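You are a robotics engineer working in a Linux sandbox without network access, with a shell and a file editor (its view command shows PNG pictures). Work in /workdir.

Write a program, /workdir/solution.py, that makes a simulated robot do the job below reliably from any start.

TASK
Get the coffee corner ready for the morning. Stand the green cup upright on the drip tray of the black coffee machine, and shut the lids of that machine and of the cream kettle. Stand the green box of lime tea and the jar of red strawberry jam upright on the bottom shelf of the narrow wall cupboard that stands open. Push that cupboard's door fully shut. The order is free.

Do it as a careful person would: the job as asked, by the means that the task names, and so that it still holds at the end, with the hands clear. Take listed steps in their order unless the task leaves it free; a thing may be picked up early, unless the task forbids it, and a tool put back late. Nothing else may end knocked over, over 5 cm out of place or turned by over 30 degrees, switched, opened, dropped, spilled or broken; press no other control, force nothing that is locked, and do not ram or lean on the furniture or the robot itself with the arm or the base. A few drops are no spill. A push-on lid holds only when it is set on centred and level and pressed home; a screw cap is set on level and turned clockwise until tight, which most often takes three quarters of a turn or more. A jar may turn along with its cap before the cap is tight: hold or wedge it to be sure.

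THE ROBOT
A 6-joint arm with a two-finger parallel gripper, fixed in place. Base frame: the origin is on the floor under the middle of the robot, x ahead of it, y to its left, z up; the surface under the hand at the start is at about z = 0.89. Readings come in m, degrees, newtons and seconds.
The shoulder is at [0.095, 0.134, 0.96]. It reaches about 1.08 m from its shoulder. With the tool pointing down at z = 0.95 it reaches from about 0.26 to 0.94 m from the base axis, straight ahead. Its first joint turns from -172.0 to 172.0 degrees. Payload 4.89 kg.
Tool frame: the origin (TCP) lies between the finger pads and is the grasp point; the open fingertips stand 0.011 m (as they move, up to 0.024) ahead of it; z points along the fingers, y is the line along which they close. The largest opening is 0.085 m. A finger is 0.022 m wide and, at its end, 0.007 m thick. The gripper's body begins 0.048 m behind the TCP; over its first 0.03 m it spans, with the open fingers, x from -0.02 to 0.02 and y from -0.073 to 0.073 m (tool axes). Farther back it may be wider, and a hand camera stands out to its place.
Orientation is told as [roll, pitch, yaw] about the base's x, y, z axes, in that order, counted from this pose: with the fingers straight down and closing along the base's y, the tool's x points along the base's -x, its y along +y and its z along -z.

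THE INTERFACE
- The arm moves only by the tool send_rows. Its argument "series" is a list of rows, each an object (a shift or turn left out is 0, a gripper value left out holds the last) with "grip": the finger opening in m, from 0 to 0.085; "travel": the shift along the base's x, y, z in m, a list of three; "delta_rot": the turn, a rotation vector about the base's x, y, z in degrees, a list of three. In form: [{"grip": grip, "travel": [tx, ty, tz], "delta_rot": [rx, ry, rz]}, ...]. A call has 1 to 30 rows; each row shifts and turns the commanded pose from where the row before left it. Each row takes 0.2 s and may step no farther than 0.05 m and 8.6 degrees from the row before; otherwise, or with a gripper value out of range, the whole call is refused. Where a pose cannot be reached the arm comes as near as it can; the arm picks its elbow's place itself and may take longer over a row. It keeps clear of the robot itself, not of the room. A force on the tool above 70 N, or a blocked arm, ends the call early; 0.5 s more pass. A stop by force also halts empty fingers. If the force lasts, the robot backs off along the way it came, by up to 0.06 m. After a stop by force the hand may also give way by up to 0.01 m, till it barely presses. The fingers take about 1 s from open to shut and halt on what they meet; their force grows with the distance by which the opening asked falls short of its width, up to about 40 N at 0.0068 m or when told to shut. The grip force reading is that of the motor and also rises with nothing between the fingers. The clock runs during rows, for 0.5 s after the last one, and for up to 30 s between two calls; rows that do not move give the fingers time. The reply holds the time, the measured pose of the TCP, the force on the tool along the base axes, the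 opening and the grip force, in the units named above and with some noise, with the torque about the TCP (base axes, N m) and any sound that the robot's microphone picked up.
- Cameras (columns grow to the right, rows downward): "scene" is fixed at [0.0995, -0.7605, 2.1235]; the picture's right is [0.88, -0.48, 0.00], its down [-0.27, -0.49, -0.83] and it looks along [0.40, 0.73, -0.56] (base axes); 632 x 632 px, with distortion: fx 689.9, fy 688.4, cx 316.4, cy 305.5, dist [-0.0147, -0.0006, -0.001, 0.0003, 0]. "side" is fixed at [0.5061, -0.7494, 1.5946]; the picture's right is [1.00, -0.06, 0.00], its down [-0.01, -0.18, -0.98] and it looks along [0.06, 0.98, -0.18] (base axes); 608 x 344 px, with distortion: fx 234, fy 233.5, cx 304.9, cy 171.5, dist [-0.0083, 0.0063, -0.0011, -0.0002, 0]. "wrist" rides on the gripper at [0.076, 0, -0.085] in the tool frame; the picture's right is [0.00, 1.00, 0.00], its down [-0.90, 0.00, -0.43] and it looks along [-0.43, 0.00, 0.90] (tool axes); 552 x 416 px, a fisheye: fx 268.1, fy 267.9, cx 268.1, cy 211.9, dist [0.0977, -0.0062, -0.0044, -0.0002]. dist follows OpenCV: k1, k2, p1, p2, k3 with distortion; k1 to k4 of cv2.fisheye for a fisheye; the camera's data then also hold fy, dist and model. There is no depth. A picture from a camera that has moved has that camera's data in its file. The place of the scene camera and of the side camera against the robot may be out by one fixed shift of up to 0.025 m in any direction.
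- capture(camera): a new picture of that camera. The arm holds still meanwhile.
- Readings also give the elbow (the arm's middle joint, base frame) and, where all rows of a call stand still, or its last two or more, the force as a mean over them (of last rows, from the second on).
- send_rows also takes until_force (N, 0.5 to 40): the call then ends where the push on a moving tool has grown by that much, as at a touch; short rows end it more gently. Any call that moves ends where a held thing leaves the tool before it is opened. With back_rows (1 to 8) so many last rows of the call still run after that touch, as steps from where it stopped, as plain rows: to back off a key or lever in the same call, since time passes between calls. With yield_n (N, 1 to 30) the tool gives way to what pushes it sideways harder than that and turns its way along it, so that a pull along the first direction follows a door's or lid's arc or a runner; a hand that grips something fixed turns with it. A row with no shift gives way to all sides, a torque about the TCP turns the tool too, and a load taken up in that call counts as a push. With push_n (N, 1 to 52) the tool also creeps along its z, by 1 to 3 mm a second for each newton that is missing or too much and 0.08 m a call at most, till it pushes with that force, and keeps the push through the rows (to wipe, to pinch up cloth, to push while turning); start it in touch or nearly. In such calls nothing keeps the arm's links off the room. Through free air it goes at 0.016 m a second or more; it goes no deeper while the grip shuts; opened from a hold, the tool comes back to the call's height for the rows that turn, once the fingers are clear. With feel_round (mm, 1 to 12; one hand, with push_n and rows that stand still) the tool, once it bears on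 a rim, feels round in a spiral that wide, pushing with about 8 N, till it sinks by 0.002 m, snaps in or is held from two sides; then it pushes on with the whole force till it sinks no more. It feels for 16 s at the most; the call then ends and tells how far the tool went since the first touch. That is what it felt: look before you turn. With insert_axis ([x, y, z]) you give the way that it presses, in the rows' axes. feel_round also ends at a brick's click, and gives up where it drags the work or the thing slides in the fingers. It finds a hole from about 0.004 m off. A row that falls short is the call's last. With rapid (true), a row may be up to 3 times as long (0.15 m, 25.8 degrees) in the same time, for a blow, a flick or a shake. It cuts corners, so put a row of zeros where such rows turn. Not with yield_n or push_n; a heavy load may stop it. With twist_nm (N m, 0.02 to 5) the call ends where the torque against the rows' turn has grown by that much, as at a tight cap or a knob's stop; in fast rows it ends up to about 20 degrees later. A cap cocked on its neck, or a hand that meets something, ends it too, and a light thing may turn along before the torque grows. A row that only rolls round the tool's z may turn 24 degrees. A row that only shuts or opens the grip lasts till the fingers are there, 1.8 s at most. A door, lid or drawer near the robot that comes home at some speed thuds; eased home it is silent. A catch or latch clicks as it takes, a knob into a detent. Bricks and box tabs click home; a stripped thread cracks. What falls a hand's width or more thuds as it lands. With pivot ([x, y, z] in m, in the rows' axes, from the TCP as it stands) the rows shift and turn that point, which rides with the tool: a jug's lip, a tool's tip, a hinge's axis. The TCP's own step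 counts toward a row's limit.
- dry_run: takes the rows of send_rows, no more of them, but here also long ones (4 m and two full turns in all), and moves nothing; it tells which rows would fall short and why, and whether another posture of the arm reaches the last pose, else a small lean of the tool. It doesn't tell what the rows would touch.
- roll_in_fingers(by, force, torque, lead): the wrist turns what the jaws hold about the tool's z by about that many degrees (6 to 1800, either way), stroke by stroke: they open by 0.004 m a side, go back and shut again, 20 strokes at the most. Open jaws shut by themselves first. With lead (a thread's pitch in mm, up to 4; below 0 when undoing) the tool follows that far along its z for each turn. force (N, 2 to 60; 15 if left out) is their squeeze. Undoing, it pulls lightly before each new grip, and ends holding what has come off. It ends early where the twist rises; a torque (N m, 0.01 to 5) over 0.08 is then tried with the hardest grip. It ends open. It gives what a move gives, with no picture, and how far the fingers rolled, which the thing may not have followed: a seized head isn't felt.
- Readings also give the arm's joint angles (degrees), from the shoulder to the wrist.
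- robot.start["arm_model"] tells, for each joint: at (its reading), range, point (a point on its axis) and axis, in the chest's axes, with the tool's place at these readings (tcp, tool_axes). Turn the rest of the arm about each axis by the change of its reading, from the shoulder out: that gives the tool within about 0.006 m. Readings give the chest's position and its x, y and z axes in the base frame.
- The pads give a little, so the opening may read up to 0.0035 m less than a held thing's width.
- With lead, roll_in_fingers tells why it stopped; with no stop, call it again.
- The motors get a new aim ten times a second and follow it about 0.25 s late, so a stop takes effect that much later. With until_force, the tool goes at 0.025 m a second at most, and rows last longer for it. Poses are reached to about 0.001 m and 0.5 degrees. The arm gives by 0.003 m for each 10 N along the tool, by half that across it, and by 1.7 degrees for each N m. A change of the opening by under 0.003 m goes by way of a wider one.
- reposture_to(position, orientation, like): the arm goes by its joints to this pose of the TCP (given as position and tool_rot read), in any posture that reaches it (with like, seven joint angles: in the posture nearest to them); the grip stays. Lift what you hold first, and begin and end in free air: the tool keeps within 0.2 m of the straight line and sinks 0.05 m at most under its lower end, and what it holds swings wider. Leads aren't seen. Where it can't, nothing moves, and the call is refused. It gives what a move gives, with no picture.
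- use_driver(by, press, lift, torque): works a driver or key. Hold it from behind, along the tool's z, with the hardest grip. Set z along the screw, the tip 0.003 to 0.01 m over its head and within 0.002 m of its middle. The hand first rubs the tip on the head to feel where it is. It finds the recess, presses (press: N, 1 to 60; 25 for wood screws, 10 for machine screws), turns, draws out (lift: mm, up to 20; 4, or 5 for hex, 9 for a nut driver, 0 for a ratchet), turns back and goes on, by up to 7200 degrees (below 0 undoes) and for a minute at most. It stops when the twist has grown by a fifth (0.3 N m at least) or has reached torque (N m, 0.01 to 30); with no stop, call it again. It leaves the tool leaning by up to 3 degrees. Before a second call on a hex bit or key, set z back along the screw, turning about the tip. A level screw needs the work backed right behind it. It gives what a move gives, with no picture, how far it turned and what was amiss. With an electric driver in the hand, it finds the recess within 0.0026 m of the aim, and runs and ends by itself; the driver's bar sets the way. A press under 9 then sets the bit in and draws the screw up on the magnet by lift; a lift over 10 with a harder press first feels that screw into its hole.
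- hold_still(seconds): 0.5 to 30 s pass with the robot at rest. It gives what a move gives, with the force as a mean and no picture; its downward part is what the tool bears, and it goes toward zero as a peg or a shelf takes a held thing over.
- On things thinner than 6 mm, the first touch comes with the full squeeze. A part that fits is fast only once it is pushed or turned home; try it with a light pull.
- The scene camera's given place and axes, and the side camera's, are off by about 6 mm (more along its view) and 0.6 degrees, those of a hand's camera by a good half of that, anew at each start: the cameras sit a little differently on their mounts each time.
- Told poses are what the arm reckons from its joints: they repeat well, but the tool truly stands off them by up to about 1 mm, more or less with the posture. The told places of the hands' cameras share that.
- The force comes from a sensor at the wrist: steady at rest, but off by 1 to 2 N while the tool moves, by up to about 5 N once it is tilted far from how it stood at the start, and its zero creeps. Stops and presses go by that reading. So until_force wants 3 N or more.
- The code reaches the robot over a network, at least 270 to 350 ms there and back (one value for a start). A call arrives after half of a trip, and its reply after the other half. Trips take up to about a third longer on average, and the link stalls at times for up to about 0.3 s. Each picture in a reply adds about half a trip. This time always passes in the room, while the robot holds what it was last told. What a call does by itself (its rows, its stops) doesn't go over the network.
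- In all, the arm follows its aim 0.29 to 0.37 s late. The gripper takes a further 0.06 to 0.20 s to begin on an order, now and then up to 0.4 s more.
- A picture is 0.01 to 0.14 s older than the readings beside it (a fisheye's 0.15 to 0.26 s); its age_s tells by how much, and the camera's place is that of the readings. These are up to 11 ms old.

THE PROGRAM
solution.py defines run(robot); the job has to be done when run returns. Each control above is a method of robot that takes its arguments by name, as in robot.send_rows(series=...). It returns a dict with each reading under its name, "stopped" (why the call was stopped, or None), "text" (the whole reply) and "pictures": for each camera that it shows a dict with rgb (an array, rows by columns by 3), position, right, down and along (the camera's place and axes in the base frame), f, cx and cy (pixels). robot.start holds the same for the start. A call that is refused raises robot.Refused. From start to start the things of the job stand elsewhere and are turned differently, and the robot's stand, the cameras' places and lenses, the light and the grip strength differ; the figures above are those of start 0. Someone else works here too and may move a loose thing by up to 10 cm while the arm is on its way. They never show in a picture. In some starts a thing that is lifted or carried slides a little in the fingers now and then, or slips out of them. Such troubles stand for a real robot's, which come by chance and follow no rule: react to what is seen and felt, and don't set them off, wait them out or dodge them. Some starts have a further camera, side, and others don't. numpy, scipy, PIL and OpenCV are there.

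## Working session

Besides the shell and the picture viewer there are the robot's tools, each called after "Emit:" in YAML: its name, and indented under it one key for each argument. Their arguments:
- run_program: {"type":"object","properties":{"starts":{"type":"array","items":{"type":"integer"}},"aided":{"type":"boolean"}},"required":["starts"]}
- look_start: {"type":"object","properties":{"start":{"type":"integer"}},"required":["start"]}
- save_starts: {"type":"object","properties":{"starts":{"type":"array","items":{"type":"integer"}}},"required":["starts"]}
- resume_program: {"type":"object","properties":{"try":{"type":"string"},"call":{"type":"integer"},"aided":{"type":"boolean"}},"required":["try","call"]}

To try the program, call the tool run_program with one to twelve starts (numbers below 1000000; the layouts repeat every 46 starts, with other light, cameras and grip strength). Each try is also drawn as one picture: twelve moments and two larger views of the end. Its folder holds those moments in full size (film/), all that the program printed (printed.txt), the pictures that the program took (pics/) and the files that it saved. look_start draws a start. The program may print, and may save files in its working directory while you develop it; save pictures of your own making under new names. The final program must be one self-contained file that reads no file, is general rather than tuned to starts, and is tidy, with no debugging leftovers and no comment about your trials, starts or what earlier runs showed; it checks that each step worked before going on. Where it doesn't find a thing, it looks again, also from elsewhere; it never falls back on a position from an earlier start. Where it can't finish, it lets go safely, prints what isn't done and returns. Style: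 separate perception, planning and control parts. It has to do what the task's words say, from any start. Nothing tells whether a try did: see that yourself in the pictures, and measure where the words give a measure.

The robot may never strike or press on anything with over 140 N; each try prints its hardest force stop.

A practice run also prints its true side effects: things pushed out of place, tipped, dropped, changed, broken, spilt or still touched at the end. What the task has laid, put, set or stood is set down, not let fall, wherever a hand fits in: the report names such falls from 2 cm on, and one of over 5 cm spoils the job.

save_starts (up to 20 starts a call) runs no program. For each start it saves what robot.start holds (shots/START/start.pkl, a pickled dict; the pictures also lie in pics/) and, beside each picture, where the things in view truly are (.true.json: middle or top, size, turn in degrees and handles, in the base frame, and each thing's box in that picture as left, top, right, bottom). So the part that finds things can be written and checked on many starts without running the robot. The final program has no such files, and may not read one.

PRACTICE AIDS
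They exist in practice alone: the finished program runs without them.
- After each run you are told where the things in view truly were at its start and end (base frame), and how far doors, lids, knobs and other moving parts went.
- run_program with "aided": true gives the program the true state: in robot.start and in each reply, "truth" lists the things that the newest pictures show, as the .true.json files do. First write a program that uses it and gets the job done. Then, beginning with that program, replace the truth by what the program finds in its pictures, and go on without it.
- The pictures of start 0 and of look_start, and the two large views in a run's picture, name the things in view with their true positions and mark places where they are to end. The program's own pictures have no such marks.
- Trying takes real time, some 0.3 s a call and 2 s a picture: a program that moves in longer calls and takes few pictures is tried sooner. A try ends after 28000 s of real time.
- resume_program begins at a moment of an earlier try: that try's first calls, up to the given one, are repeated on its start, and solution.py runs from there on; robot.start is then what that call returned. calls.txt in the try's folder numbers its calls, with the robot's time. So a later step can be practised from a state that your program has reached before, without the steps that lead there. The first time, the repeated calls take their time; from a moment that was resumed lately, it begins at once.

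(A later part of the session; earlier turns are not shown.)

```bash
cd /workdir; grep -n "#14[0-9] \|#15[0-9] " -A1 runs/032_start187/calls.log | grep -v "^--" | cut -c1-220 | tail -40; echo; grep -n BIGERR runs/032_start215/calls.log runs/032_start198/calls.log runs/032_start187/calls.log | cut -c1-230
```

```text
188:  #140 447.0 pick_up>approach>go 19r K=[-0.235 -0.18   1.129] h57 p66 F=[0.1, 0.5, 0.8] o=0.0851 g=0.2  
189:  #141 451.9 pick_up>approach>go 19r K=[-0.212 -0.227  1.152] h-38 p71 F=[-0.9, 0.7, -0.4] o=0.0851 g=0.1  
190:  #142 456.4 pick_up>approach>go 17r K=[-0.637 -0.074  1.112] h-29 p30 F=[-2.5, 0.9, -1.3] o=0.0851 g=0.0  
191:  #143 capture wrist pick_up>approach
192-   NOTICE box [-0.521 -0.138  0.89 ] y150 e1/-1d | jar [-0.161  0.092  1.497] y22 e1 | cup [-0.379 -0.141  0.89 ] y-52 e1/0d 1.9s
193:  #144 461.4 pick_up>approach>go 7r K=[-0.615 -0.083  1.057] h-30 p30 F=[-2.8, 1.2, -0.9] o=0.0851 g=0.1  
194:  #145 capture wrist pick_up>approach
195-   NOTICE box [-0.52  -0.138  0.89 ] y150 e1/-1d | jar [-0.161  0.092  1.497] y22 e1 | cup [-0.379 -0.141  0.89 ] y-52 e1/0d 1.8s
196:  #146 466.4 pick_up>approach>go 7r K=[-0.597 -0.094  1.014] h-30 p30 F=[-2.5, 1.3, -1.1] o=0.0851 g=0.0  
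197:  #147 capture wrist pick_up>approach
198-   NOTICE box [-0.52  -0.138  0.89 ] y151 e1/-0d | jar [-0.161  0.092  1.497] y22 e1 | cup [-0.379 -0.141  0.89 ] y-52 e1/0d 1.5s
199:  #148 471.3 pick_up>approach 6r K=[-0.57  -0.11   0.997] h-30 p30 F=[-2.9, 1.3, -1.0] o=0.0851 g=0.0  
200:  #149 capture wrist pick_up>approach
201-   NOTICE box [-0.52  -0.138  0.89 ] y150 e1/-1d | jar [-0.161  0.092  1.497] y22 e1 | cup [-0.379 -0.141  0.89 ] y-52 e1/0d 1.5s
202:  #150 476.4 pick_up>approach 7r K=[-0.54  -0.127  0.977] h-30 p30 F=[-2.6, 1.0, -1.3] o=0.0851 g=0.0  
203:  #151 478.8 pick_up>grip_gently>grip 2r K=[-0.54  -0.127  0.977] h-30 p30 F=[-2.9, 1.3, -0.7] o=0.0591 g=11.8  
204:  #152 480.9 pick_up 6r K=[-0.54  -0.127  1.007] h-30 p30 F=[-2.7, 0.6, -2.5] o=0.0591 g=12.0  
205:  #153 capture wrist pick_up>has_slid>has_slid
206-   HOLD tea box  [0. 0. 0.] 0.0  e1/-0d
207:  #154 488.7 set_down>line_up>line_up>go 16r K=[-0.513  0.125  1.121] h-40 p60 F=[-1.4, 0.4, -1.7] o=0.0591 g=11.5  
208:  #155 492.1 set_down>line_up>line_up>go 13r K=[-0.498  0.033  1.189] h11 p47 F=[-0.9, 0.3, 0.1] o=0.0571 g=0.0 STOP stopped in row 13: the held thing left the tool ['heard: thud']
209-     TRUTH lime tea box moved [-0.018 -0.058 -0.136] in hand [0.179 0.036 0.16 ] was [0.012 0.    0.033] tilt 0 foot 0.89
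211:  #156 493.8 let_go>grip 2r K=[-0.498  0.033  1.189] h11 p47 F=[-1.1, 0.6, 0.1] o=0.0851 g=0.1  
212:  #157 499.3 retreat 12r K=[-0.596  0.014  1.204] h11 p47 F=[-0.4, 0.3, 0.0] o=0.0851 g=0.1  
213:  #158 503.7 inspect>inspect 13r K=[-0.429 -0.048  1.236] h53 p58 F=[-0.2, -0.2, 0.8] o=0.0851 g=0.0  
214:  #159 507.9 inspect>inspect 16r K=[-0.179 -0.177  1.371] h121 p75 F=[0.4, -0.7, 1.0] o=0.0851 g=0.0  
215-  #160 511.5 inspect>inspect 13r K=[-0.27  -0.317  1.174] h90 p58 F=[1.0, -0.4, 1.3] o=0.0851 g=0.1  

runs/032_start215/calls.log:80:   NOTICE box [-0.271 -0.145  0.93 ] y60 LYING e13/89d BIGERR | jar [-0.203 -0.201  0.89 ] y45 e1 | cup [-0.471 -0.17   0.89 ] y105 e2/1d 5.5s
runs/032_start215/calls.log:84:   NOTICE box [-0.271 -0.145  0.93 ] y60 LYING e13/89d BIGERR | jar [-0.204 -0.201  0.89 ] y45 e0 | cup [-0.473 -0.17   0.89 ] y105 e3/1d 2.3s
runs/032_start215/calls.log:87:   NOTICE box [-0.271 -0.145  0.93 ] y60 LYING e13/89d BIGERR | jar [-0.204 -0.201  0.89 ] y45 e0 | cup [-0.473 -0.17   0.89 ] y105 e3/1d 1.4s
runs/032_start215/calls.log:90:   NOTICE box [-0.271 -0.145  0.93 ] y60 LYING e13/89d BIGERR | jar [-0.204 -0.199  0.89 ] y45 e2 | cup [-0.473 -0.17   0.89 ] y105 e3/1d 1.3s
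runs/032_start215/calls.log:93:   NOTICE box [-0.271 -0.145  0.93 ] y60 LYING e13/89d BIGERR | jar [-0.204 -0.2    0.89 ] y45 e1 | cup [-0.473 -0.17   0.89 ] y105 e3/1d 1.3s
runs/032_start215/calls.log:110:   NOTICE box [-0.271 -0.145  0.93 ] y60 LYING e13/89d BIGERR | jar [-0.144  0.09   1.497] y15 e1 | cup [-0.473 -0.17   0.89 ] y105 e3/1d 1.0s
runs/032_start215/calls.log:113:   NOTICE box [-0.272 -0.144  0.93 ] y60 LYING e12/89d BIGERR | jar [-0.144  0.09   1.497] y15 e1 | cup [-0.472 -0.17   0.89 ] y105 e2/1d 2.4s
runs/032_start215/calls.log:117:   NOTICE box [-0.272 -0.144  0.93 ] y60 LYING e12/89d BIGERR | jar [-0.144  0.09   1.497] y15 e1 | cup [-0.473 -0.171  0.89 ] y105 e1/1d 0.9s
runs/032_start215/calls.log:120:   NOTICE box [-0.272 -0.144  0.93 ] y60 LYING e12/89d BIGERR | jar [-0.144  0.09   1.497] y15 e1 | cup [-0.473 -0.171  0.89 ] y105 e2/1d 1.0s
runs/032_start215/calls.log:123:   NOTICE box [-0.272 -0.144  0.93 ] y60 LYING e12/89d BIGERR | jar [-0.144  0.09   1.497] y15 e1 | cup [-0.474 -0.17   0.89 ] y105 e3/1d 1.0s
runs/032_start215/calls.log:126:   NOTICE box [-0.272 -0.144  0.93 ] y60 LYING e12/89d BIGERR | jar [-0.144  0.09   1.497] y15 e1 | cup [-0.474 -0.17   0.89 ] y105 e3/1d 0.9s
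runs/032_start215/calls.log:143:   NOTICE box? [-0.272 -0.144  0.93 ] y60 LYING e12/89d BIGERR | jar [-0.144  0.09   1.497] y15 e1 | cup [-0.3    0.024  0.912] y34 e2/1d 2.7s
runs/032_start215/calls.log:146:   NOTICE box [-0.272 -0.145  0.93 ] y61 LYING e13/89d BIGERR | jar [-0.144  0.09   1.497] y15 e1 | cup [-0.3    0.024  0.912] y34 e2/1d 4.8s
runs/032_start215/calls.log:151:   NOTICE box [-0.269 -0.149  0.93 ] y62 LYING e15/-90d BIGERR | jar [-0.144  0.09   1.497] y15 e1 | cup [-0.3    0.024  0.912] y34 e2/1d 1.7s
runs/032_start215/calls.log:154:   NOTICE box [-0.269 -0.15   0.93 ] y62 LYING e15/-90d BIGERR | jar [-0.144  0.09   1.497] y15 e1 | cup [-0.3    0.024  0.912] y34 e2/1d 2.1s
runs/032_start215/calls.log:158:   NOTICE box? [-0.269 -0.15   0.93 ] y62 LYING e81/-85d BIGERR | jar [-0.144  0.09   1.497] y15 e1 | cup [-0.3    0.024  0.912] y34 e2/1d 2.0s
runs/032_start215/calls.log:165:   NOTICE box? [-0.269 -0.15   0.93 ] y62 LYING e81/-85d BIGERR | jar [-0.144  0.09   1.497] y15 e1 | cup [-0.3    0.024  0.912] y34 e2/1d 4.8s
runs/032_start198/calls.log:17:   NOTICE box [-0.071 -0.178  0.89 ] y101 e1/-0d | jar [-0.324 -0.163  0.89 ] y-0 e1 | cup [-0.466 -0.074  0.89 ] y-64 e37/155d BIGERR 12.0s
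runs/032_start187/calls.log:105:   NOTICE box [-0.545 -0.134  0.93 ] y-13 LYING e2/17d | jar? [-0.172 -0.094  0.89 ] y3 e43 BIGERR | cup [-0.379 -0.141  0.89 ] y-52 e1/0d 4.1s
runs/032_start187/calls.log:291:   NOTICE box [-0.577 -0.092  0.89 ] y-81 e57/-81d BIGERR | jar [-0.161  0.092  1.497] y22 e1 | cup [-0.301  0.026  0.912] y31 e2/-1d 1.4s
```

```bash
cd /workdir; grep -A1 "left the tool" runs/*/calls.log | grep -v PRINT | grep -v "^--" | grep "STOP\|TRUTH" | cut -c1-240; ls runs/032_start187/film
```

```text
runs/006_start23/calls.log-     TRUTH jam jar [0.367 0.401 0.937] moved [0.011 0.039 0.   ] in hand [ 0.2022 -0.0236  0.0903] was [ 0.0384 -0.0006  0.0303] tilt 0 foot 0.89
runs/006_start30/calls.log-     TRUTH coffee cup [0.487 0.172 0.929] moved [ 0.064 -0.041 -0.03 ] in hand [0.0633 0.0334 0.0306] was [ 0.0022 -0.013   0.0259] tilt 0 foot 0.89
runs/008_start0/calls.log:  #97 298.7 pick_up>grip_gently>grip 2r K=[-0.229 -0.232  0.986] h37 p90 F=[1.0, -0.2, 0.0] o=0.0596 g=2.5 STOP stopped in row 2: the held thing left the tool 
runs/008_start48/calls.log:  #93 267.3 pick_up>grip_gently>grip 2r K=[-0.056 -0.11   0.986] h-49 p90 F=[-0.8, 0.5, -0.3] o=0.0583 g=0.1 STOP stopped in row 2: the held thing left the tool 
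runs/008_start66/calls.log:  #110 336.3 pick_up>grip_gently>grip 2r K=[-0.108 -0.231  0.986] h41 p90 F=[0.8, 0.0, -0.3] o=0.0596 g=1.8 STOP stopped in row 2: the held thing left the tool 
runs/010_start102/calls.log:  #70 232.7 pick_up>grip_gently>grip 2r K=[-0.086 -0.182  0.973] h8 p24 F=[-1.1, 1.1, -2.3] o=0.0602 g=0.0 STOP stopped in row 2: the held thing left the tool 
runs/012_start150/calls.log:  #84 280.3 set_down>line_up>go 17r K=[-0.235 -0.088  1.099] h95 p30 F=[1.3, 0.5, 2.9] o=0.0 g=16.5 STOP stopped in row 8: the held thing left the tool 
runs/012_start150/calls.log-     TRUTH jam jar moved [ 0.003  0.006 -0.03 ] in hand [ 0.137 -0.005  0.087] was [0.011 0.001 0.016] tilt 0 foot 0.89
runs/029_start212/calls.log:  #148 432.1 set_down>line_up>line_up>go 17r K=[-0.306 -0.115  1.183] h56 p30 F=[0.3, 0.5, -0.1] o=0.0 g=28.7 STOP stopped in row 12: the held thing left the tool 
runs/029_start212/calls.log-     TRUTH jam jar moved [-0.022  0.114 -0.041] in hand [0.236 0.115 0.105] was [ 0.012 -0.     0.015] tilt 90 foot 0.876
runs/032_start187/calls.log:  #76 259.1 set_down>line_up>line_up>go 17r K=[-0.176 -0.098  1.141] h53 p30 F=[-0.6, -1.6, 2.9] o=0.0 g=30.0 STOP stopped in row 10: the held thing left the tool 
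runs/032_start187/calls.log-     TRUTH jam jar moved [ 0.014 -0.007 -0.029] in hand [ 0.177 -0.043  0.102] was [0.014 0.    0.011] tilt 0 foot 0.89
runs/032_start187/calls.log:  #155 492.1 set_down>line_up>line_up>go 13r K=[-0.498  0.033  1.189] h11 p47 F=[-0.9, 0.3, 0.1] o=0.0571 g=0.0 STOP stopped in row 13: the held thing left the tool ['heard: thud']
runs/032_start187/calls.log-     TRUTH lime tea box moved [-0.018 -0.058 -0.136] in hand [0.179 0.036 0.16 ] was [0.012 0.    0.033] tilt 0 foot 0.89
00_0s.png
01_32s.png
02_84s.png
03_118s.png
04_156s.png
05_198s.png
06_272s.png
07_349s.png
08_436s.png
09_550s.png
10_687s.png
11_816s.png
```

View /workdir/runs/032_start187/film.png

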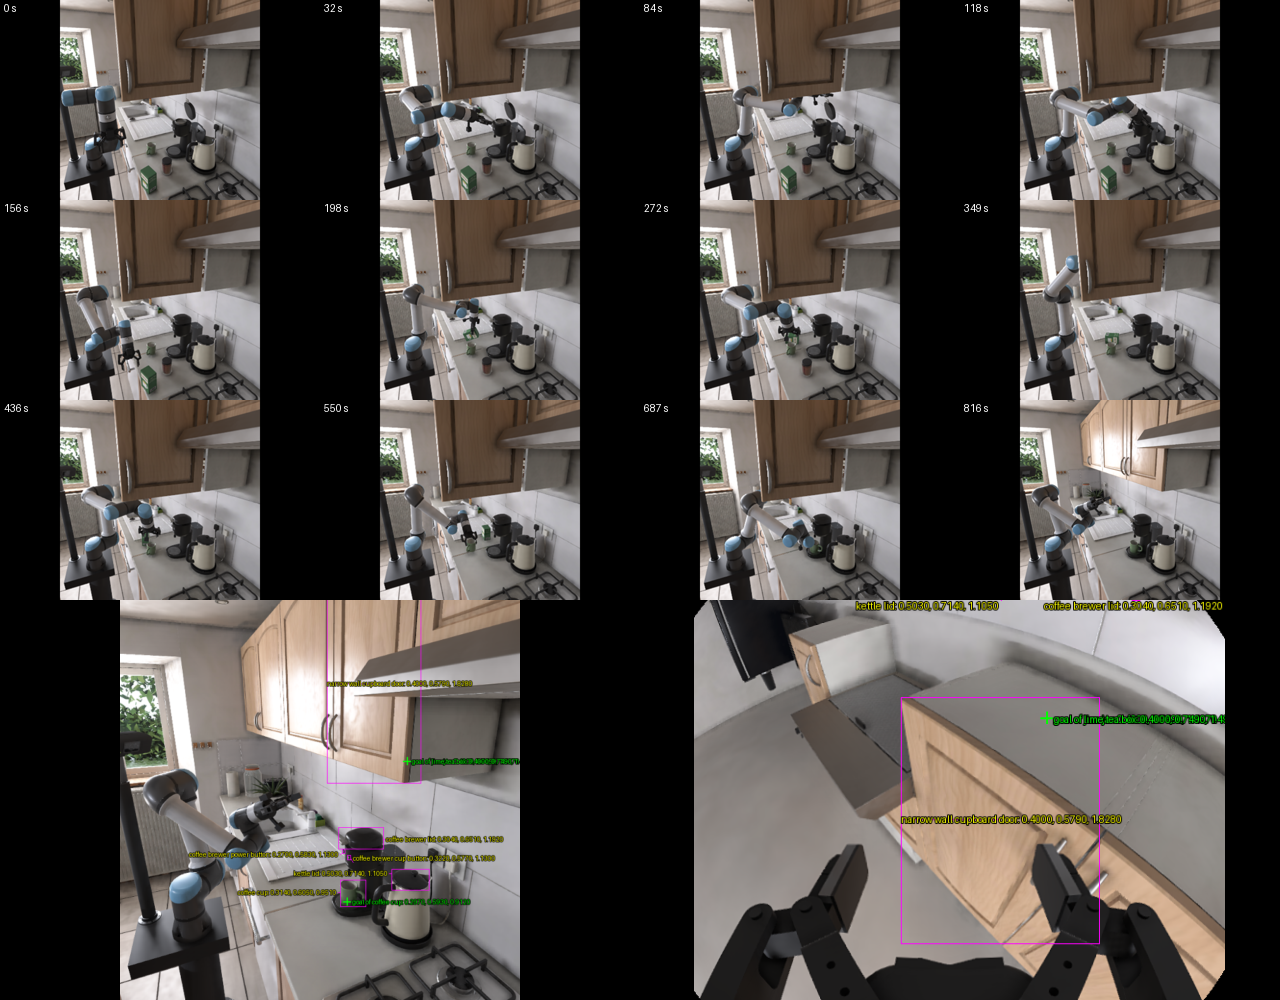

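```bash
cd /workdir; sed -n '68,80p;143,200p' runs/032_start215/calls.log | cut -c1-200; ls runs/032_start215/pics | head -80 | tr '\n' ' '
```

```text
  #53 188.9 set_down>line_up>go 10r K=[-0.184 -0.113  1.116] h36 p45 F=[0.1, 0.0, 0.4] o=0.0589 g=12.4  
  #54 192.5 set_down>line_up>go 13r K=[-0.262 -0.077  1.004] h60 p88 F=[-0.3, 0.1, -0.9] o=0.0589 g=12.2  
  #55 197.1 set_down>line_up>feel 18r K=[-0.262 -0.077  0.977] h60 p88 F=[0.1, 0.7, 2.7] o=0.0589 g=12.2  
  #56 199.1 set_down>line_up>grip 2r K=[-0.262 -0.077  0.976] h60 p88 F=[-0.1, 0.2, -0.1] o=0.0851 g=0.2  
     TRUTH lime tea box moved [ 0.008 -0.005 -0.007] in hand [ 0.013 -0.007  0.034] was [ 0.019 -0.     0.029] tilt 84 foot 0.89
  #57 202.2 set_down>line_up 10r K=[-0.262 -0.077  1.056] h60 p88 F=[-0.5, 0.2, -0.2] o=0.0851 g=0.1  
     TRUTH lime tea box moved [ 0.007 -0.008 -0.002] in hand [ 0.011 -0.017  0.117] was [ 0.013 -0.007  0.034] tilt 90 foot 0.89
PRINT Could not set down the tea box: CHAOS laid it down.
  #58 203.6 let_go>grip 2r K=[-0.262 -0.077  1.056] h60 p88 F=[-0.2, 0.0, -0.2] o=0.0851 g=0.0  
  #59 208.9 retreat 12r K=[-0.262 -0.077  1.156] h60 p88 F=[-0.2, 0.2, -0.3] o=0.0851 g=0.1  
  #60 211.8 inspect>inspect 9r K=[-0.273 -0.181  1.19 ] h85 p80 F=[-0.6, 0.1, -0.5] o=0.0851 g=0.0  
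  #61 capture wrist inspect>inspect
   NOTICE box [-0.271 -0.145  0.93 ] y60 LYING e13/89d BIGERR | jar [-0.203 -0.201  0.89 ] y45 e1 | cup [-0.471 -0.17   0.89 ] y105 e2/1d 5.5s
   NOTICE box? [-0.272 -0.144  0.93 ] y60 LYING e12/89d BIGERR | jar [-0.144  0.09   1.497] y15 e1 | cup [-0.3    0.024  0.912] y34 e2/1d 2.7s
  #106 345.4 inspect>inspect 17r K=[-0.273 -0.181  1.191] h85 p80 F=[-0.5, 0.0, -0.6] o=0.0851 g=0.0  
  #107 capture wrist inspect>inspect
   NOTICE box [-0.272 -0.145  0.93 ] y61 LYING e13/89d BIGERR | jar [-0.144  0.09   1.497] y15 e1 | cup [-0.3    0.024  0.912] y34 e2/1d 4.8s
PLAN tea box h-119 p90 [-0.22 -0.14  0.89] room 13 cpu 101
  #108 358.0 pick_up>approach>go 20r K=[-0.258 -0.137  1.168] h-17 p85 F=[-0.6, 0.6, -0.2] o=0.0851 g=0.2  
  #109 363.0 pick_up>approach>go 20r K=[-0.242 -0.092  1.146] h-119 p90 F=[-0.7, 0.3, -0.1] o=0.0851 g=0.0  
  #110 capture wrist pick_up>approach
   NOTICE box [-0.269 -0.149  0.93 ] y62 LYING e15/-90d BIGERR | jar [-0.144  0.09   1.497] y15 e1 | cup [-0.3    0.024  0.912] y34 e2/1d 1.7s
  #111 367.7 pick_up>approach>go 7r K=[-0.24  -0.096  1.076] h-118 p90 F=[-0.5, 0.3, 0.0] o=0.0851 g=0.0  
  #112 capture wrist pick_up>approach
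   NOTICE box [-0.269 -0.15   0.93 ] y62 LYING e15/-90d BIGERR | jar [-0.144  0.09   1.497] y15 e1 | cup [-0.3    0.024  0.912] y34 e2/1d 2.1s
  #113 372.9 pick_up>approach>go 7r K=[-0.241 -0.097  1.02 ] h-118 p90 F=[-0.4, 0.0, -0.2] o=0.0851 g=0.0  
     TRUTH lime tea box moved [ 0.012 -0.092 -0.009] in hand [-0.016  0.08   0.09 ] was [ 0.    -0.011  0.137] tilt 90 foot 0.89
  #114 capture wrist pick_up>approach
   NOTICE box? [-0.269 -0.15   0.93 ] y62 LYING e81/-85d BIGERR | jar [-0.144  0.09   1.497] y15 e1 | cup [-0.3    0.024  0.912] y34 e2/1d 2.0s
PRINT Could not pick up the tea box: things are not where they were.
  #115 380.8 retreat 12r K=[-0.241 -0.097  1.12 ] h-118 p90 F=[-0.6, 0.5, -0.7] o=0.0851 g=0.1  
  #116 383.4 inspect>inspect 7r K=[-0.218 -0.126  1.084] h-125 p92 F=[-0.3, 0.5, 0.1] o=0.0851 g=0.2  
  #117 389.4 inspect>inspect 25r K=[-0.239 -0.159  1.108] h13 p76 F=[-0.2, 0.7, 0.2] o=0.0851 g=0.0  
  #118 395.4 inspect>inspect 25r K=[-0.262 -0.19   1.132] h150 p60 F=[-1.4, -0.9, -1.2] o=0.0851 g=0.0  
  #119 capture wrist inspect>inspect
   NOTICE box? [-0.269 -0.15   0.93 ] y62 LYING e81/-85d BIGERR | jar [-0.144  0.09   1.497] y15 e1 | cup [-0.3    0.024  0.912] y34 e2/1d 4.8s
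  #120 404.9 search>inspect>inspect 15r K=[-0.272 -0.182  1.19 ] h85 p80 F=[-0.7, -0.2, -0.7] o=0.0851 g=0.0  
  #121 capture wrist search>inspect>inspect
   NOTICE box [-0.209 -0.199  0.93 ] y59 LYING e0/-88d | jar [-0.144  0.09   1.497] y15 e1 | cup [-0.3    0.024  0.912] y34 e2/1d 4.5s
PLAN tea box h59 p113 [-0.22 -0.19  0.89] room 13 cpu 117
  #122 414.0 pick_up>approach>go 12r K=[-0.135 -0.077  1.135] h59 p113 F=[-1.2, 1.3, -0.2] o=0.0851 g=0.1  
  #123 capture wrist pick_up>approach
   NOTICE box [-0.208 -0.198  0.93 ] y59 LYING e1/-88d | jar [-0.144  0.09   1.497] y15 e1 | cup [-0.3    0.024  0.912] y34 e2/1d 1.6s
  #124 418.6 pick_up>approach>go 7r K=[-0.14  -0.086  1.068] h59 p113 F=[-0.9, 1.1, -0.1] o=0.0851 g=0.0  
  #125 capture wrist pick_up>approach
   NOTICE box [-0.207 -0.198  0.93 ] y59 LYING e1/-88d | jar [-0.144  0.09   1.497] y15 e1 | cup [-0.3    0.024  0.912] y34 e2/1d 1.4s
  #126 422.9 pick_up>approach>go 7r K=[-0.145 -0.095  1.015] h59 p113 F=[-1.1, 1.0, 0.1] o=0.0851 g=0.0  
  #127 capture wrist pick_up>approach
   NOTICE box [-0.208 -0.198  0.93 ] y59 LYING e1/-88d | jar [-0.144  0.09   1.497] y15 e1 | cup [-0.3    0.024  0.912] y34 e2/1d 1.5s
  #128 427.8 pick_up>approach 6r K=[-0.152 -0.106  0.983] h59 p113 F=[-1.3, 1.3, 0.2] o=0.0851 g=0.1  
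  #129 capture wrist pick_up>approach
   NOTICE box [-0.208 -0.198  0.93 ] y59 LYING e1/-88d | jar [-0.144  0.09   1.497] y15 e1 | cup [-0.3    0.024  0.912] y34 e2/1d 1.5s
  #130 432.9 pick_up>approach 7r K=[-0.16  -0.119  0.946] h59 p113 F=[-1.3, 0.9, 0.0] o=0.0851 g=0.0  
  #131 435.6 pick_up>grip_gently>grip 2r K=[-0.16  -0.119  0.947] h59 p113 F=[-1.6, 0.9, 3.1] o=0.0612 g=23.2  
  #132 437.4 pick_up>grip_gently>grip 2r K=[-0.16  -0.119  0.946] h59 p113 F=[-1.5, 0.9, 0.1] o=0.0851 g=0.0  
  #133 440.1 pick_up>grip_gently>grip 2r K=[-0.16  -0.119  0.946] h59 p113 F=[-1.5, 1.2, 0.7] o=0.0616 g=23.1  
  #134 441.9 pick_up>grip_gently>grip 2r K=[-0.16  -0.119  0.946] h59 p113 F=[-1.6, 1.1, 0.3] o=0.0847 g=0.0  
  #135 443.9 pick_up>grip_gently>grip 2r K=[-0.16  -0.119  0.947] h59 p113 F=[-1.9, 1.1, 3.0] o=0.0612 g=20.5  
  #136 446.0 pick_up>grip_gently>grip 2r K=[-0.161 -0.12   0.946] h59 p113 F=[-1.1, 1.1, 0.5] o=0.0851 g=0.1  
  #137 448.6 pick_up>grip_gently>grip 2r K=[-0.161 -0.119  0.946] h59 p113 F=[-1.4, 1.1, 0.1] o=0.0616 g=20.8  
  #138 450.5 pick_up>grip_gently>grip 2r K=[-0.161 -0.119  0.946] h59 p113 F=[-0.9, 1.1, -0.1] o=0.0851 g=0.1  
  #139 453.1 pick_up>grip_gently>grip 2r K=[-0.161 -0.119  0.947] h59 p113 F=[-1.1, 1.2, 3.2] o=0.0612 g=18.7  
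  #140 455.4 pick_up 6r K=[-0.16  -0.12   0.975] h59 p113 F=[-1.0, 1.5, -1.0] o=0.0612 g=18.4  
  #141 capture wrist pick_up>has_slid>has_slid
   HOLD tea box  [0. 0. 0.] 0.0  e2/11d
  #142 459.5 set_down>line_up>line_up>go 11r K=[-0.171 -0.136  1.023] h80 p78 F=[0.0, 0.2, -1.1] o=0.0608 g=17.4  
  #143 463.4 set_down>line_up>line_up>go 14r K=[-0.219 -0.206  1.02 ] h90 p23 F=[-1.7, -1.6, -1.2] o=0.0608 g=16.7  
  #144 capture wrist set_down>line_up>line_up>has_slid>has_slid
   HOLD tea box  [0. 0. 0.] 0.0  e2/0d
  #145 466.8 set_down 6r K=[-0.22  -0.207  0.995] h90 p23 F=[-1.8, -1.8, -0.8] o=0.0608 g=16.3  
  #146 capture wrist set_down>has_slid>has_slid
000_scene.json 000_scene.png 000_side.json 000_side.png 000_wrist.json 000_wrist.png 001_wrist.json 001_wrist.png 002_scene.json 002_scene.png 003_side.json 003_side.png 006_wrist.json 006_wrist.png 008_wrist.json 008_wrist.png 011_wrist.json 011_wrist.png 014_wrist.json 014_wrist.png 018_wrist.json 018_wrist.png 034_wrist.json 034_wrist.png 047_wrist.json 047_wrist.png 050_wrist.json 050_wrist.png 053_wrist.json 053_wrist.png 055_wrist.json 055_wrist.png 058_wrist.json 058_wrist.png 060_wrist.json 060_wrist.png 068_wrist.json 068_wrist.png 080_wrist.json 080_wrist.png 083_wrist.json 083_wrist.png 085_wrist.json 085_wrist.png 087_wrist.json 087_wrist.png 090_wrist.json 090_wrist.png 094_wrist.json 094_wrist.png 098_wrist.json 098_wrist.png 101_wrist.json 101_wrist.png 105_wrist.json 105_wrist.png 108_wrist.json 108_wrist.png 110_wrist.json 110_wrist.png 112_wrist.json 112_wrist.png 115_wrist.json 115_wrist.png 117_wrist.json 117_wrist.png 121_wrist.json 121_wrist.png 125_wrist.json 125_wrist.png 127_wrist.json 127_wrist.png 132_wrist.json 132_wrist.png 134_wrist.json 134_wrist.png 138_wrist.json 138_wrist.png 140_wrist.json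 140_wrist.png 
```

```bash
cd /workdir; cat src/c3_models.py src/c4_locate.py; cat dev/show.py dev/common.py
```

```text
# ---- What things look like -----------------------------------------------------------

def mirrored(*points):
    """An edge of the black hand, given in millimetres, and its mirror image in y."""
    points = np.array(points) / 1000
    return [line(*points, tone=Colours.black), line(*points[::-1] * (1, -1, 1), tone=Colours.black)]


def lid_outline(profile, middles, length):
    """A black lid in its flap frame, cut off at the given distance from the hinge."""
    return Outline([Part(np.minimum(turned(profile, ys=middles).points[:, [1, 2, 0]], length), Colours.black)], 0.006)


def skin(radius, top, tone):
    return turned([(radius, z) for z in np.linspace(0.012, top, 5)], tone)


OPEN_HAND = Outline(
    mirrored((13.5, -70, -62.3), (13.5, -72.7, -39.6), (13.5, -71.8, -36.7), (13.5, -69.3, -34.6), (13.5, -65.7, -34.2))
    + mirrored((7, -65.4, -31.2), (7, -60.6, -29.3))
    + mirrored((7.5, -55.9, -20.7), (7.5, -55.9, 1.2))
    + mirrored((8, -41.7, 10.1), (-8, -41.8, 9.4), (-11, -43, 6.4), (-11, -43, -23.5))
    + mirrored((19.5, -30, -47.5), (19.5, -21, -58))
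    + mirrored((14.5, -13.9, -49.5), (14.5, -7.8, -49.7)), 0.002, tolerance=0.001)

KITCHEN_OUTLINE = Outline([
    line((-1.1, -0.3, 0.882), (0.5, -0.3, 0.882)),                                  # counter's edge
    *[line((x, -0.29, COUNTER_Z), (x, 0.1, COUNTER_Z)) for x in (-0.401, -0.391)],  # its joint
    line((-0.9, -0.23, 0.895), (-0.6, -0.23, 0.895), (-0.6, 0.29, 0.895)),          # draining board
    line((-0.9, -0.182, 0.895), (-0.6, -0.182, 0.895)),
    *[Part(grid((-half, half), (-half, half), [0]) + (0.141, y, 0.905))             # pan supports of the hob
      for y in (-0.105, 0.143) for half in (0.098, 0.106)],
    line((-0.398, 0.02, 1.48), (0, 0.02, 1.48)),                                    # cupboard's front
    line((-0.382, 0.02, 2), (-0.382, 0.02, SHELF_Z), (-0.014, 0.02, SHELF_Z)),
    *[line((-0.38, 0.04, z), (-0.014, 0.04, z)) for z in (1.703, 1.72)],
    line((-0.4, 0, 2), (-0.4, 0, 1.481), (-0.8, 0, 1.481), tone=Colours.wood),      # neighbouring door
], 0.02, tolerance=0.001)

OUTLINES = {
    "brewer": Outline([
        turned([(0.074, 0.89), (0.076, 0.907)], Colours.black, (0.015, 0.165)),     # foot
        turned([(0.0525, 0.911)]),                                                  # drip tray
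        turned([(0.054, 1.0755), (0.0595, 1.157)], Colours.black, (0.0455, 0.071)),  # head
        *[Part(ring(0.0095, -0.0065, 16, x, 1.1255)[:, [0, 2, 1]]) for x in (-0.0265, 0.0265)],  # buttons
    ], 0.008, tolerance=0.001),
    "kettle": Outline([
        turned([(0.086, 0.89), (0.089, 0.916)], Colours.black),                     # base
        turned([(0.078, 0.9225), (0.0595, 1.0945)], Colours.cream),                 # body
        turned([(0.0105, 0.968), (0.0105, 1.076)], Colours.black, (-0.122,)),       # handle
    ], 0.008, tolerance=0.001),
    BREWER_LID: lid_outline([(0.0585, -0.002), (0.0535, 0.0235), (0.0345, 0.0355)], (0.056, 0.0865), 0.145),
    KETTLE_LID: lid_outline([(0.0585, 0), (0.03, 0.005)], (0.059,), 0.102),
    DOOR: Outline([
        Part(grid((0, 0.395), (-0.018, 0), (0, 0.71)), Colours.wood),
        Part(grid((0, 0.395), (-0.018, 0), [0])),                                   # underside
        Part(grid((0.077, 0.328), [-0.002], (0.066, 0.64))),                        # panel
    ], 0.015),
    BOX: Outline([
        Part(grid((-0.039, 0.039), (-0.0297, 0.0297), (-0.001, 0.119)), Colours.deep_green),
        Part(grid((-0.039, 0.039), (-0.0297, 0.0297), [0.119])),                    # top
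    ], 0.004, skin(0.028, 0.115, Colours.deep_green), (block((-0.039, 0.039), (-0.029, 0.029), (0, 0.119)),)),
    JAR: Outline([
        turned([(0.031, 0), (0.0352, 0.008), (0.0352, 0.071), (0.031, 0.08)]),      # glass
        turned([(0.026, 0.006), (0.031, 0.014), (0.0315, 0.067)], Colours.jam),
        turned([(0.032, 0.081), (0.032, 0.0925)], Colours.black),                   # lid
        *[turned([(0.032, z)]) for z in (0.081, 0.0925)],                           # its rims
    ], 0.004, skin(0.03, 0.062, Colours.jam), (post(0, 0, 0.032, (0.081, 0.0925)), post(0, 0, 0.03, (0.07, 0.09)))),
    CUP: Outline([
        turned([(0.031, 0), (0.034, 0.004), (0.035, 0.078)], Colours.pale_green),
        turned([(0.034, 0.078)]),                                                   # mouth
    ], 0.003, skin(0.034, 0.07, Colours.pale_green), (post(0, 0, 0.034, (0.004, 0.078)),)),
}


# ---- Finding the fixtures ------------------------------------------------------------

FINGERS_FROM_CAMERA = Frame((0, 0.03, 0.08))


def level_frames(base, xs, ys, yaws):
    return [base @ Frame.level(x, y, 0, yaw) for x, y, yaw in grid(xs, ys, yaws)]


def cell_middles(area, cell):
    return [np.arange(low + cell / 2, high + cell / 3, cell) for low, high in area]


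def sure_frame(match, least_score, name):
    if match.score < least_score:
        raise Failed(f"the {name} was not found")
    return match.frame


def find_kitchen_roughly(views):
    frames = [Frame.level(0, 0, 0, yaw) @ Frame((0.55, 0.6, 0)) for yaw in range(-100, 50, 3)]
    return [match.frame for match in KITCHEN_OUTLINE.search(views, frames, square(0.5, 0.03), 2, count=5)]


def find_kitchen(views, guesses):
    """The kitchen's frame, within a few centimetres and degrees of one of the guesses."""
    frames = [frame for guess in guesses for frame in level_frames(guess, [0], [0], np.linspace(-3.6, 3.6, 7))]
    return sure_frame(KITCHEN_OUTLINE.search(views, frames, square(0.12, 0.007), 0.6)[0], 0.25, "kitchen")


def find_appliance(kitchen, name, views):
    frames = level_frames(kitchen, *cell_middles(BACK_STRIP, 0.14), range(-40, 41, 20))
    return sure_frame(OUTLINES[name].search(views, frames, square(0.14, 0.014, kitchen.axes), 8)[0], 0.2, name)


def find_angle(scene, flap, views):
    """The flap's angle. Seen edge-on it looks like any straight edge, so such a match counts less."""
    angles = np.arange(0, flap.widest + 1)
    matches = [OUTLINES[flap].rate(views, scene.flap_frame(flap, angle)) for angle in angles]
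    slants = [max(abs(unit(match.frame.local(view.frame.origin))[1]) for view in views) for match in matches]
    best = np.argmax(np.interp(slants, (0.04, 0.09), (0.6, 1)) * [match.score for match in matches])
    sure_frame(matches[best], 0.15, flap.name)
    return angles[best]


def fit_together(views, outlines, frames):
    """Refines standing frames along with the hand camera's skew, a turn about the fingers that all views share."""
    units = np.array([(0.002, 0.002, 0, 0, 0, 0.6)] * len(frames) + [(0, 0, 0, 0.3, 0.3, 0.3)])
    frames, pivots = frames + [Frame()], frames + [FINGERS_FROM_CAMERA]
    scorers = [[outline.scorer([view], frame, ()) for view in views] for outline, frame in zip(outlines, frames)]

    def offsets_of(rows):
        offsets = np.zeros((len(rows), *units.shape))
        offsets[:, units > 0] = rows
        return (offsets * units).swapaxes(0, 1)

    def cost_and_slope(row, tolerance):
        steps, costs = 0.1 * np.eye(len(row)), 0
        *offsets, skews = offsets_of(np.vstack([row, row + steps, row - steps]))
        for frame, offset, view_scorers in zip(frames, offsets, scorers):
            moved = Frame(*offset_frames(frame, offset, frame))
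            for view, (scores, shown) in zip(views, view_scorers):
                costs = costs - shown * scores(*offset_frames(moved, -skews, view.frame @ FINGERS_FROM_CAMERA), tolerance)
        return costs[0], np.subtract(*costs[1:].reshape(2, -1)) / 0.2

    row = np.zeros(np.count_nonzero(units))
    for tolerance in (0.003, 0.001):
        row = minimize(cost_and_slope, row, (tolerance,), jac=True, options={"maxiter": 40}).x
    return [offset_frame(*arguments) for arguments in zip(frames, offsets_of(row[None])[:, 0], pivots)]


def find_fixtures(kitchen, views):
    """The scene without its loose things, and the hand camera's skew."""
    kitchen = find_kitchen(views, [kitchen])
    frames = [kitchen, find_appliance(kitchen, "brewer", views), find_appliance(kitchen, "kettle", views)]
    *frames, skew = fit_together(views, (KITCHEN_OUTLINE, OUTLINES["brewer"], OUTLINES["kettle"]), frames)
    scene, views = Scene(*frames), [view.corrected(skew) for view in views]
    return replace(scene, angles={flap: find_angle(scene, flap, views) for flap in FLAPS}), skew


# ---- Finding the loose things --------------------------------------------------------

CELL, WELL_SHOWN = 0.08, 0.65
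LEAST_MERIT = {BOX: 0.33, JAR: 0.29, CUP: 0.25}


def resting_places(scene):
    """Middles of the cells that cover the worktop, the bottom shelf and the drip tray."""
    cells = [grid(*cell_middles(area, CELL), [z]) for area, z in ((WORKTOP, COUNTER_Z), (SHELF, SHELF_Z))]
    return np.vstack([scene.kitchen(np.vstack(cells)), scene.brewer((0, 0, TRAY_Z))])


def standing_postures(kind):
    return level_frames(Frame(), [0], [0], [0] if kind.round else range(0, 180, 15))


def lying_postures(kind):
    """Frames of the thing on its side, with its middle over the origin."""
    rolls = [(0, kind.body.half[0])] + [(90, kind.body.half[1])] * (not kind.round)
    return [Frame.level(0, 0, z, yaw) @ Frame((-kind.height / 2, 0, 0), turn(Y, 90) @ turn(Z, roll))
            for roll, z in rolls for yaw in range(0, 360 if kind.round else 180, 15)]


def with_handle(view, frame, last):
    """The cup's frame turned so that its handle is where green shows beside the body, or else behind it."""
    body = cv2.convexHull(view.project(frame(OUTLINES[CUP].parts[0].points * (1.1, 1.1, 1))).astype(np.int32))
    evidence = cv2.fillConvexPoly((view.colours.pale_green() - 0.3) * view.mask, body, 0)
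    bow = np.radians(np.linspace(-100, 100, 24))
    bow = np.c_[0.046 + 0.023 * np.cos(bow), 0 * bow, 0.044 + 0.023 * np.sin(bow)]
    frames = level_frames(frame, [0], [0], range(0, 360, 4))
    ratings = view.sample(blurred(evidence, 1.5), view.project([option(bow) for option in frames])).mean(1)
    if last:
        ratings -= [0.15 * min(norm(option.axes[:, 0] - last.axes[:, 0]), 1) for option in frames]
    return frames[np.argmax(ratings)]


def nearest_twin(frame, last):
    """Of the box's frames that have the same outline, the one most like its last."""
    twins = [frame] + [frame @ Frame(BOX.height * Z, turn(X, 180))] * int(frame.tilt > 45)
    twins += [twin @ Frame.level(0, 0, 0, 180) for twin in twins]
    return min(twins, key=lambda twin: norm(twin.origin - last.origin) - 0.001 * twin.axes[:, 0] @ last.axes[:, 0])


def search_thing(scene, kind, view, places, postures):
    """The best match in these postures round these places that shows well and lies in nothing else."""
    outline, solids = OUTLINES[kind], scene.solids(without=kind)
    inside = grid(*[np.linspace(-CELL, CELL, 7) / 2] * 2, (0.02, 0.05))
    places = places[view.sample(view.tone(outline.skin.tone), view.project(places[:, None] + inside)).mean(1) > 0.02]
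    frames = [Frame(place) @ posture for place in places for posture in postures]
    matches = outline.search([view], frames, square(CELL, 0.008, scene.kitchen.axes), 6 * (len(postures) > 1), solids)
    matches = [match for match in matches if match.shown > WELL_SHOWN
               and min(solid.distance(match.frame(kind.body.frame.origin)) for solid in solids) > 0.022]
    return max(matches, key=lambda match: match.merit, default=Match(None, 0, 0))


def refit_thing(scene, kind, view, frame):
    """The match close to a frame. The fit may leave the surface a little, as the camera's place is not exact."""
    spread = (0.005, 0.005, 0.0008, 0, 0, 0 if kind.round and frame.tilt < 20 else 4)
    match = OUTLINES[kind].fit([view], frame, spread, scene.solids(without=kind), pull=0.025)
    return replace(match, frame=Frame((*match.frame.origin[:2], frame.origin[2]), match.frame.axes))


def share_in_sight(scene, kind, view):
    """How much of the thing's outline the view would show if it were at its last place."""
    return OUTLINES[kind].rate([view], scene.things[kind], scene.solids(without=kind)).shown


def still_shows(scene, kind, view):
    return refit_thing(scene, kind, view, scene.things[kind]).merit >= LEAST_MERIT[kind]


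def find_thing(scene, kind, view, lost):
    """The frame in which the view shows the thing at rest, or None. One that isn't lost is
    looked for near its last place only."""
    last, places, least = scene.things.get(kind), resting_places(scene), LEAST_MERIT[kind]
    match = refit_thing(scene, kind, view, last) if last else Match(None, 0, 0)
    if not lost:
        places = places[norm(places - last.origin) < 0.17]
    for postures, margin in [(standing_postures(kind), 1.15)] + [(lying_postures(kind), 1.25)] * lost:
        other = search_thing(scene, kind, view, places, postures)
        match = other if other.merit > margin * max(match.merit, least) else match
    if match.merit < least:
        return None
    if kind is CUP:
        return with_handle(view, match.frame, last)
    return nearest_twin(match.frame, last) if kind is BOX and last else match.frame


def find_held(kind, view, tool, hold):
    """The held thing's frame in the tool frame, or None. Between the pads it can only slide and swing."""
    same, *slid = [OUTLINES[kind].fit([view], Frame(-slide * Z) @ tool @ hold, (0.004, 0.001, 0.004, 0, 3, 0),
                                      pivot=tool, pull=0.01) for slide in (0, 0.011, 0.022, 0.033)]
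    match = max([replace(same, score=1.15 * same.score)] + slid, key=lambda match: match.score)
    return tool.inverse() @ match.frame if match.score > LEAST_MERIT[kind] else None


class Eyes:
    """Takes views. The open hand in the hand camera's pictures tells how that camera sits on its mount."""

    def __init__(self, robot, arm):
        self.robot, self.arm, self.mount, self.skew = robot, arm, Match(Frame(), 0.4, 1), Frame()

    def _picture(self, camera):
        return self.robot.capture(camera=camera)["pictures"][camera]

    def room_views(self):
        return [View(self._picture(camera)) for camera in self.robot.start["pictures"] if camera != "wrist"]

    def hand_view(self):
        picture, tool = self._picture("wrist"), self.arm.frame
        if self.mount.score < 0.75 and self.arm.opening > OPEN - 0.001:
            view = View(picture)
            hand = OPEN_HAND.fit([view], tool, (0.003, 0.003, 0.006, 0, 0, 0), pivot=view.frame)
            if hand.score > self.mount.score:
                self.mount = replace(hand, frame=view.frame.inverse() @ tool @ hand.frame.inverse() @ view.frame)
        view = View(picture, [tool(cloud) for cloud in hand_clouds(self.arm.opening)], self.mount.frame)
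        return view.corrected(self.skew)


from common import *
# usage: show.py run:n,n,n ...   red = truth, green = belief after the picture
ims=[];labs=[]
for a in sys.argv[1:]:
    run,ns=a.split(':');L=[e for e in read_log(run)];sc=true_scene(int(run.split('start')[1]))
    for i,e in enumerate(L):
        sc=truth_at(e,sc)
        if str(e['n']) in ns.split(','):
            nx=L[min(i+1,len(L)-1)];b=believed(nx);v=logview(e)
            if nx['state']['held'] and e['state']['held']: b.things[BYNAME[nx['state']['held']]]=reading_frame(e['reading'])@Frame(*nx['state']['hold'])
            v.rgb=v.rgb.copy();im=overlay(v,[],1.5)[::-1,::-1].copy()
            for s_,c in ((sc,(0,0,255)),(b,(0,255,0))):
                for k,f in s_.things.items():
                    for part in OUTLINES[k].parts:
                        p,d=part.trace(f.local(v.frame.origin),OUTLINES[k].spacing*1.5)
                        for u in (v.project(f(p))+.5)*1.5-.5: cv2.circle(im,(int(u[0]*16),int(u[1]*16)),12,c,-1,cv2.LINE_AA,4)
            ims.append(im[::-1,::-1][:,100:-100].copy());labs.append(f"{run} {e['n']}")
mont(ims,3,'/tmp/m.png',1.0,labs)
import sys,os,json,glob,time,pickle
sys.path.insert(0,'/workdir/dev')
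from summ import truth
from mont import mont
src=''.join(open(f).read() for f in sorted(glob.glob('/workdir/src/*.py')))
if open('/workdir/dev/_all.py').read()!=src: open('/workdir/dev/_all.py','w').write(src)
from _all import *
import _all
np.set_printoptions(precision=3,suppress=True,linewidth=200)
NAMES={CUP:'coffee cup',JAR:'jam jar',BOX:'lime tea box'}
def true_scene(s):
    T=truth(s%46)
    a=T['coffee brewer cup tray']['yaw']+6
    K=Frame.level(*T['narrow wall cupboard door']['pivot'][:2],0,a)
    sc=Scene(K,K@Frame.level(-0.301,0.023,0,-6),K@Frame.level(-0.106,0.087,0,-10)@Frame((0,0.059,0)),{BREWER_LID:75,KETTLE_LID:75,DOOR:90})
    for k,n in NAMES.items():
        sc.things[k]=Frame.level(*T[n]['centre'][:2],COUNTER_Z,T[n]['yaw'])@Frame((-0.0195*(k is CUP),0,0))
    return sc

def read_log(run):
    out=[];pics=[p for p in sorted(glob.glob(f'/workdir/runs/{run}/pics/*.png')) if '/000_' not in p]
    with open(f'/workdir/runs/{run}/log.pkl','rb') as f:
        while True:
            try: e=pickle.load(f)
            except EOFError: return out
            e['run']=run;e['pic']['rgb']=cv2.imdecode(e['pic']['rgb'],1) if e['pic']['rgb'] is not None else cv2.imread(pics[len(out)])[...,::-1].copy();out.append(e)
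def reading_frame(r):
    return Frame(r["position"], Rotation.from_euler("xyz", r["tool_rot"], degrees=True).as_matrix() @ np.diag([-1.,1,-1]))
MOUNTS=pickle.load(open('/workdir/dev/mounts2.pkl','rb'))
def sift_corr(run):
    x=MOUNTS[run];return Frame(x[:3],Rotation.from_rotvec(x[3:6]).as_matrix())
def mkview(e,corr=Frame(),mask=True):
    f=reading_frame(e['reading'])
    v=View(e['pic'],[f(c) for c in hand_clouds(e['reading']['opening'])] if mask and e['cam']=='wrist' else (),corr if e['cam']=='wrist' else Frame());v.rgb=e['pic']['rgb'];return v
def truth_at(e,sc):
    sc=replace(sc,things=dict(sc.things),angles=dict(sc.angles))
    for t in e['truth'] or []:
        for k,n in NAMES.items():
            if t['name']==n: sc.things[k]=Frame.level(*t['centre'],t['yaw'])@Frame((-0.0195*(k is CUP),0,-k.height/2))
        for f,n in zip(FLAPS,('coffee brewer lid','kettle lid','narrow wall cupboard door')):
            if t['name']==n: sc.angles[f]=t['now']
    return sc
def overlay(v,items,scale=2,crop=None,gamma=0.65):
    im=(255*(v.rgb[...,::-1]/255.)**gamma).astype(np.uint8);im[v.mask==0]=im[v.mask==0]*0.8+(40,0,0)
    im=cv2.resize(im,None,fx=scale,fy=scale,interpolation=cv2.INTER_CUBIC);allp=[]
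    for k,(o,f) in enumerate(items):
        for part in o.parts:
            p,d=part.trace(f.local(v.frame.origin),o.spacing)
            uv=(v.project(f(p))+.5)*scale-.5;allp.append(uv)
            for u in uv: cv2.circle(im,(int(u[0]*16),int(u[1]*16)),12,[(0,0,255),(0,255,0),(255,0,255),(0,255,255),(255,255,0)][k%5],-1,cv2.LINE_AA,4)
    if crop:
        c=np.vstack(allp);c=(c.min(0)+c.max(0))/2
        im=cv2.warpAffine(im,np.float32([[1,0,round(crop[0]/2-c[0])],[0,1,round(crop[1]/2-c[1])]]),crop)
    return im[::-1,::-1].copy() if v.fisheye else im
_P=pickle.load(open('/workdir/shots/0/start.pkl','rb'))
_FV=mkview(dict(pic=_P['pictures']['wrist'],cam='wrist',reading=_P));_FC=reading_frame(_P).inverse()@_FV.frame
def fake_view(pose):
    import copy;v=copy.copy(_FV);v.frame=tool_frame(pose)@_FC;return v

BYNAME={k.name:k for k in KINDS+FLAPS}
def believed(e):
    st=e['state'];F=lambda x:x and Frame(*x)
    return Scene(F(st['kitchen']),F(st['brewer']),F(st['kettle']),{BYNAME[n]:a for n,a in st['angles'].items()},{BYNAME[n]:F(f) for n,f in st['things'].items()})
def logview(e): return mkview(e,Frame(*e['state']['mount']) if 'state' in e else sift_corr(e['run']))
```

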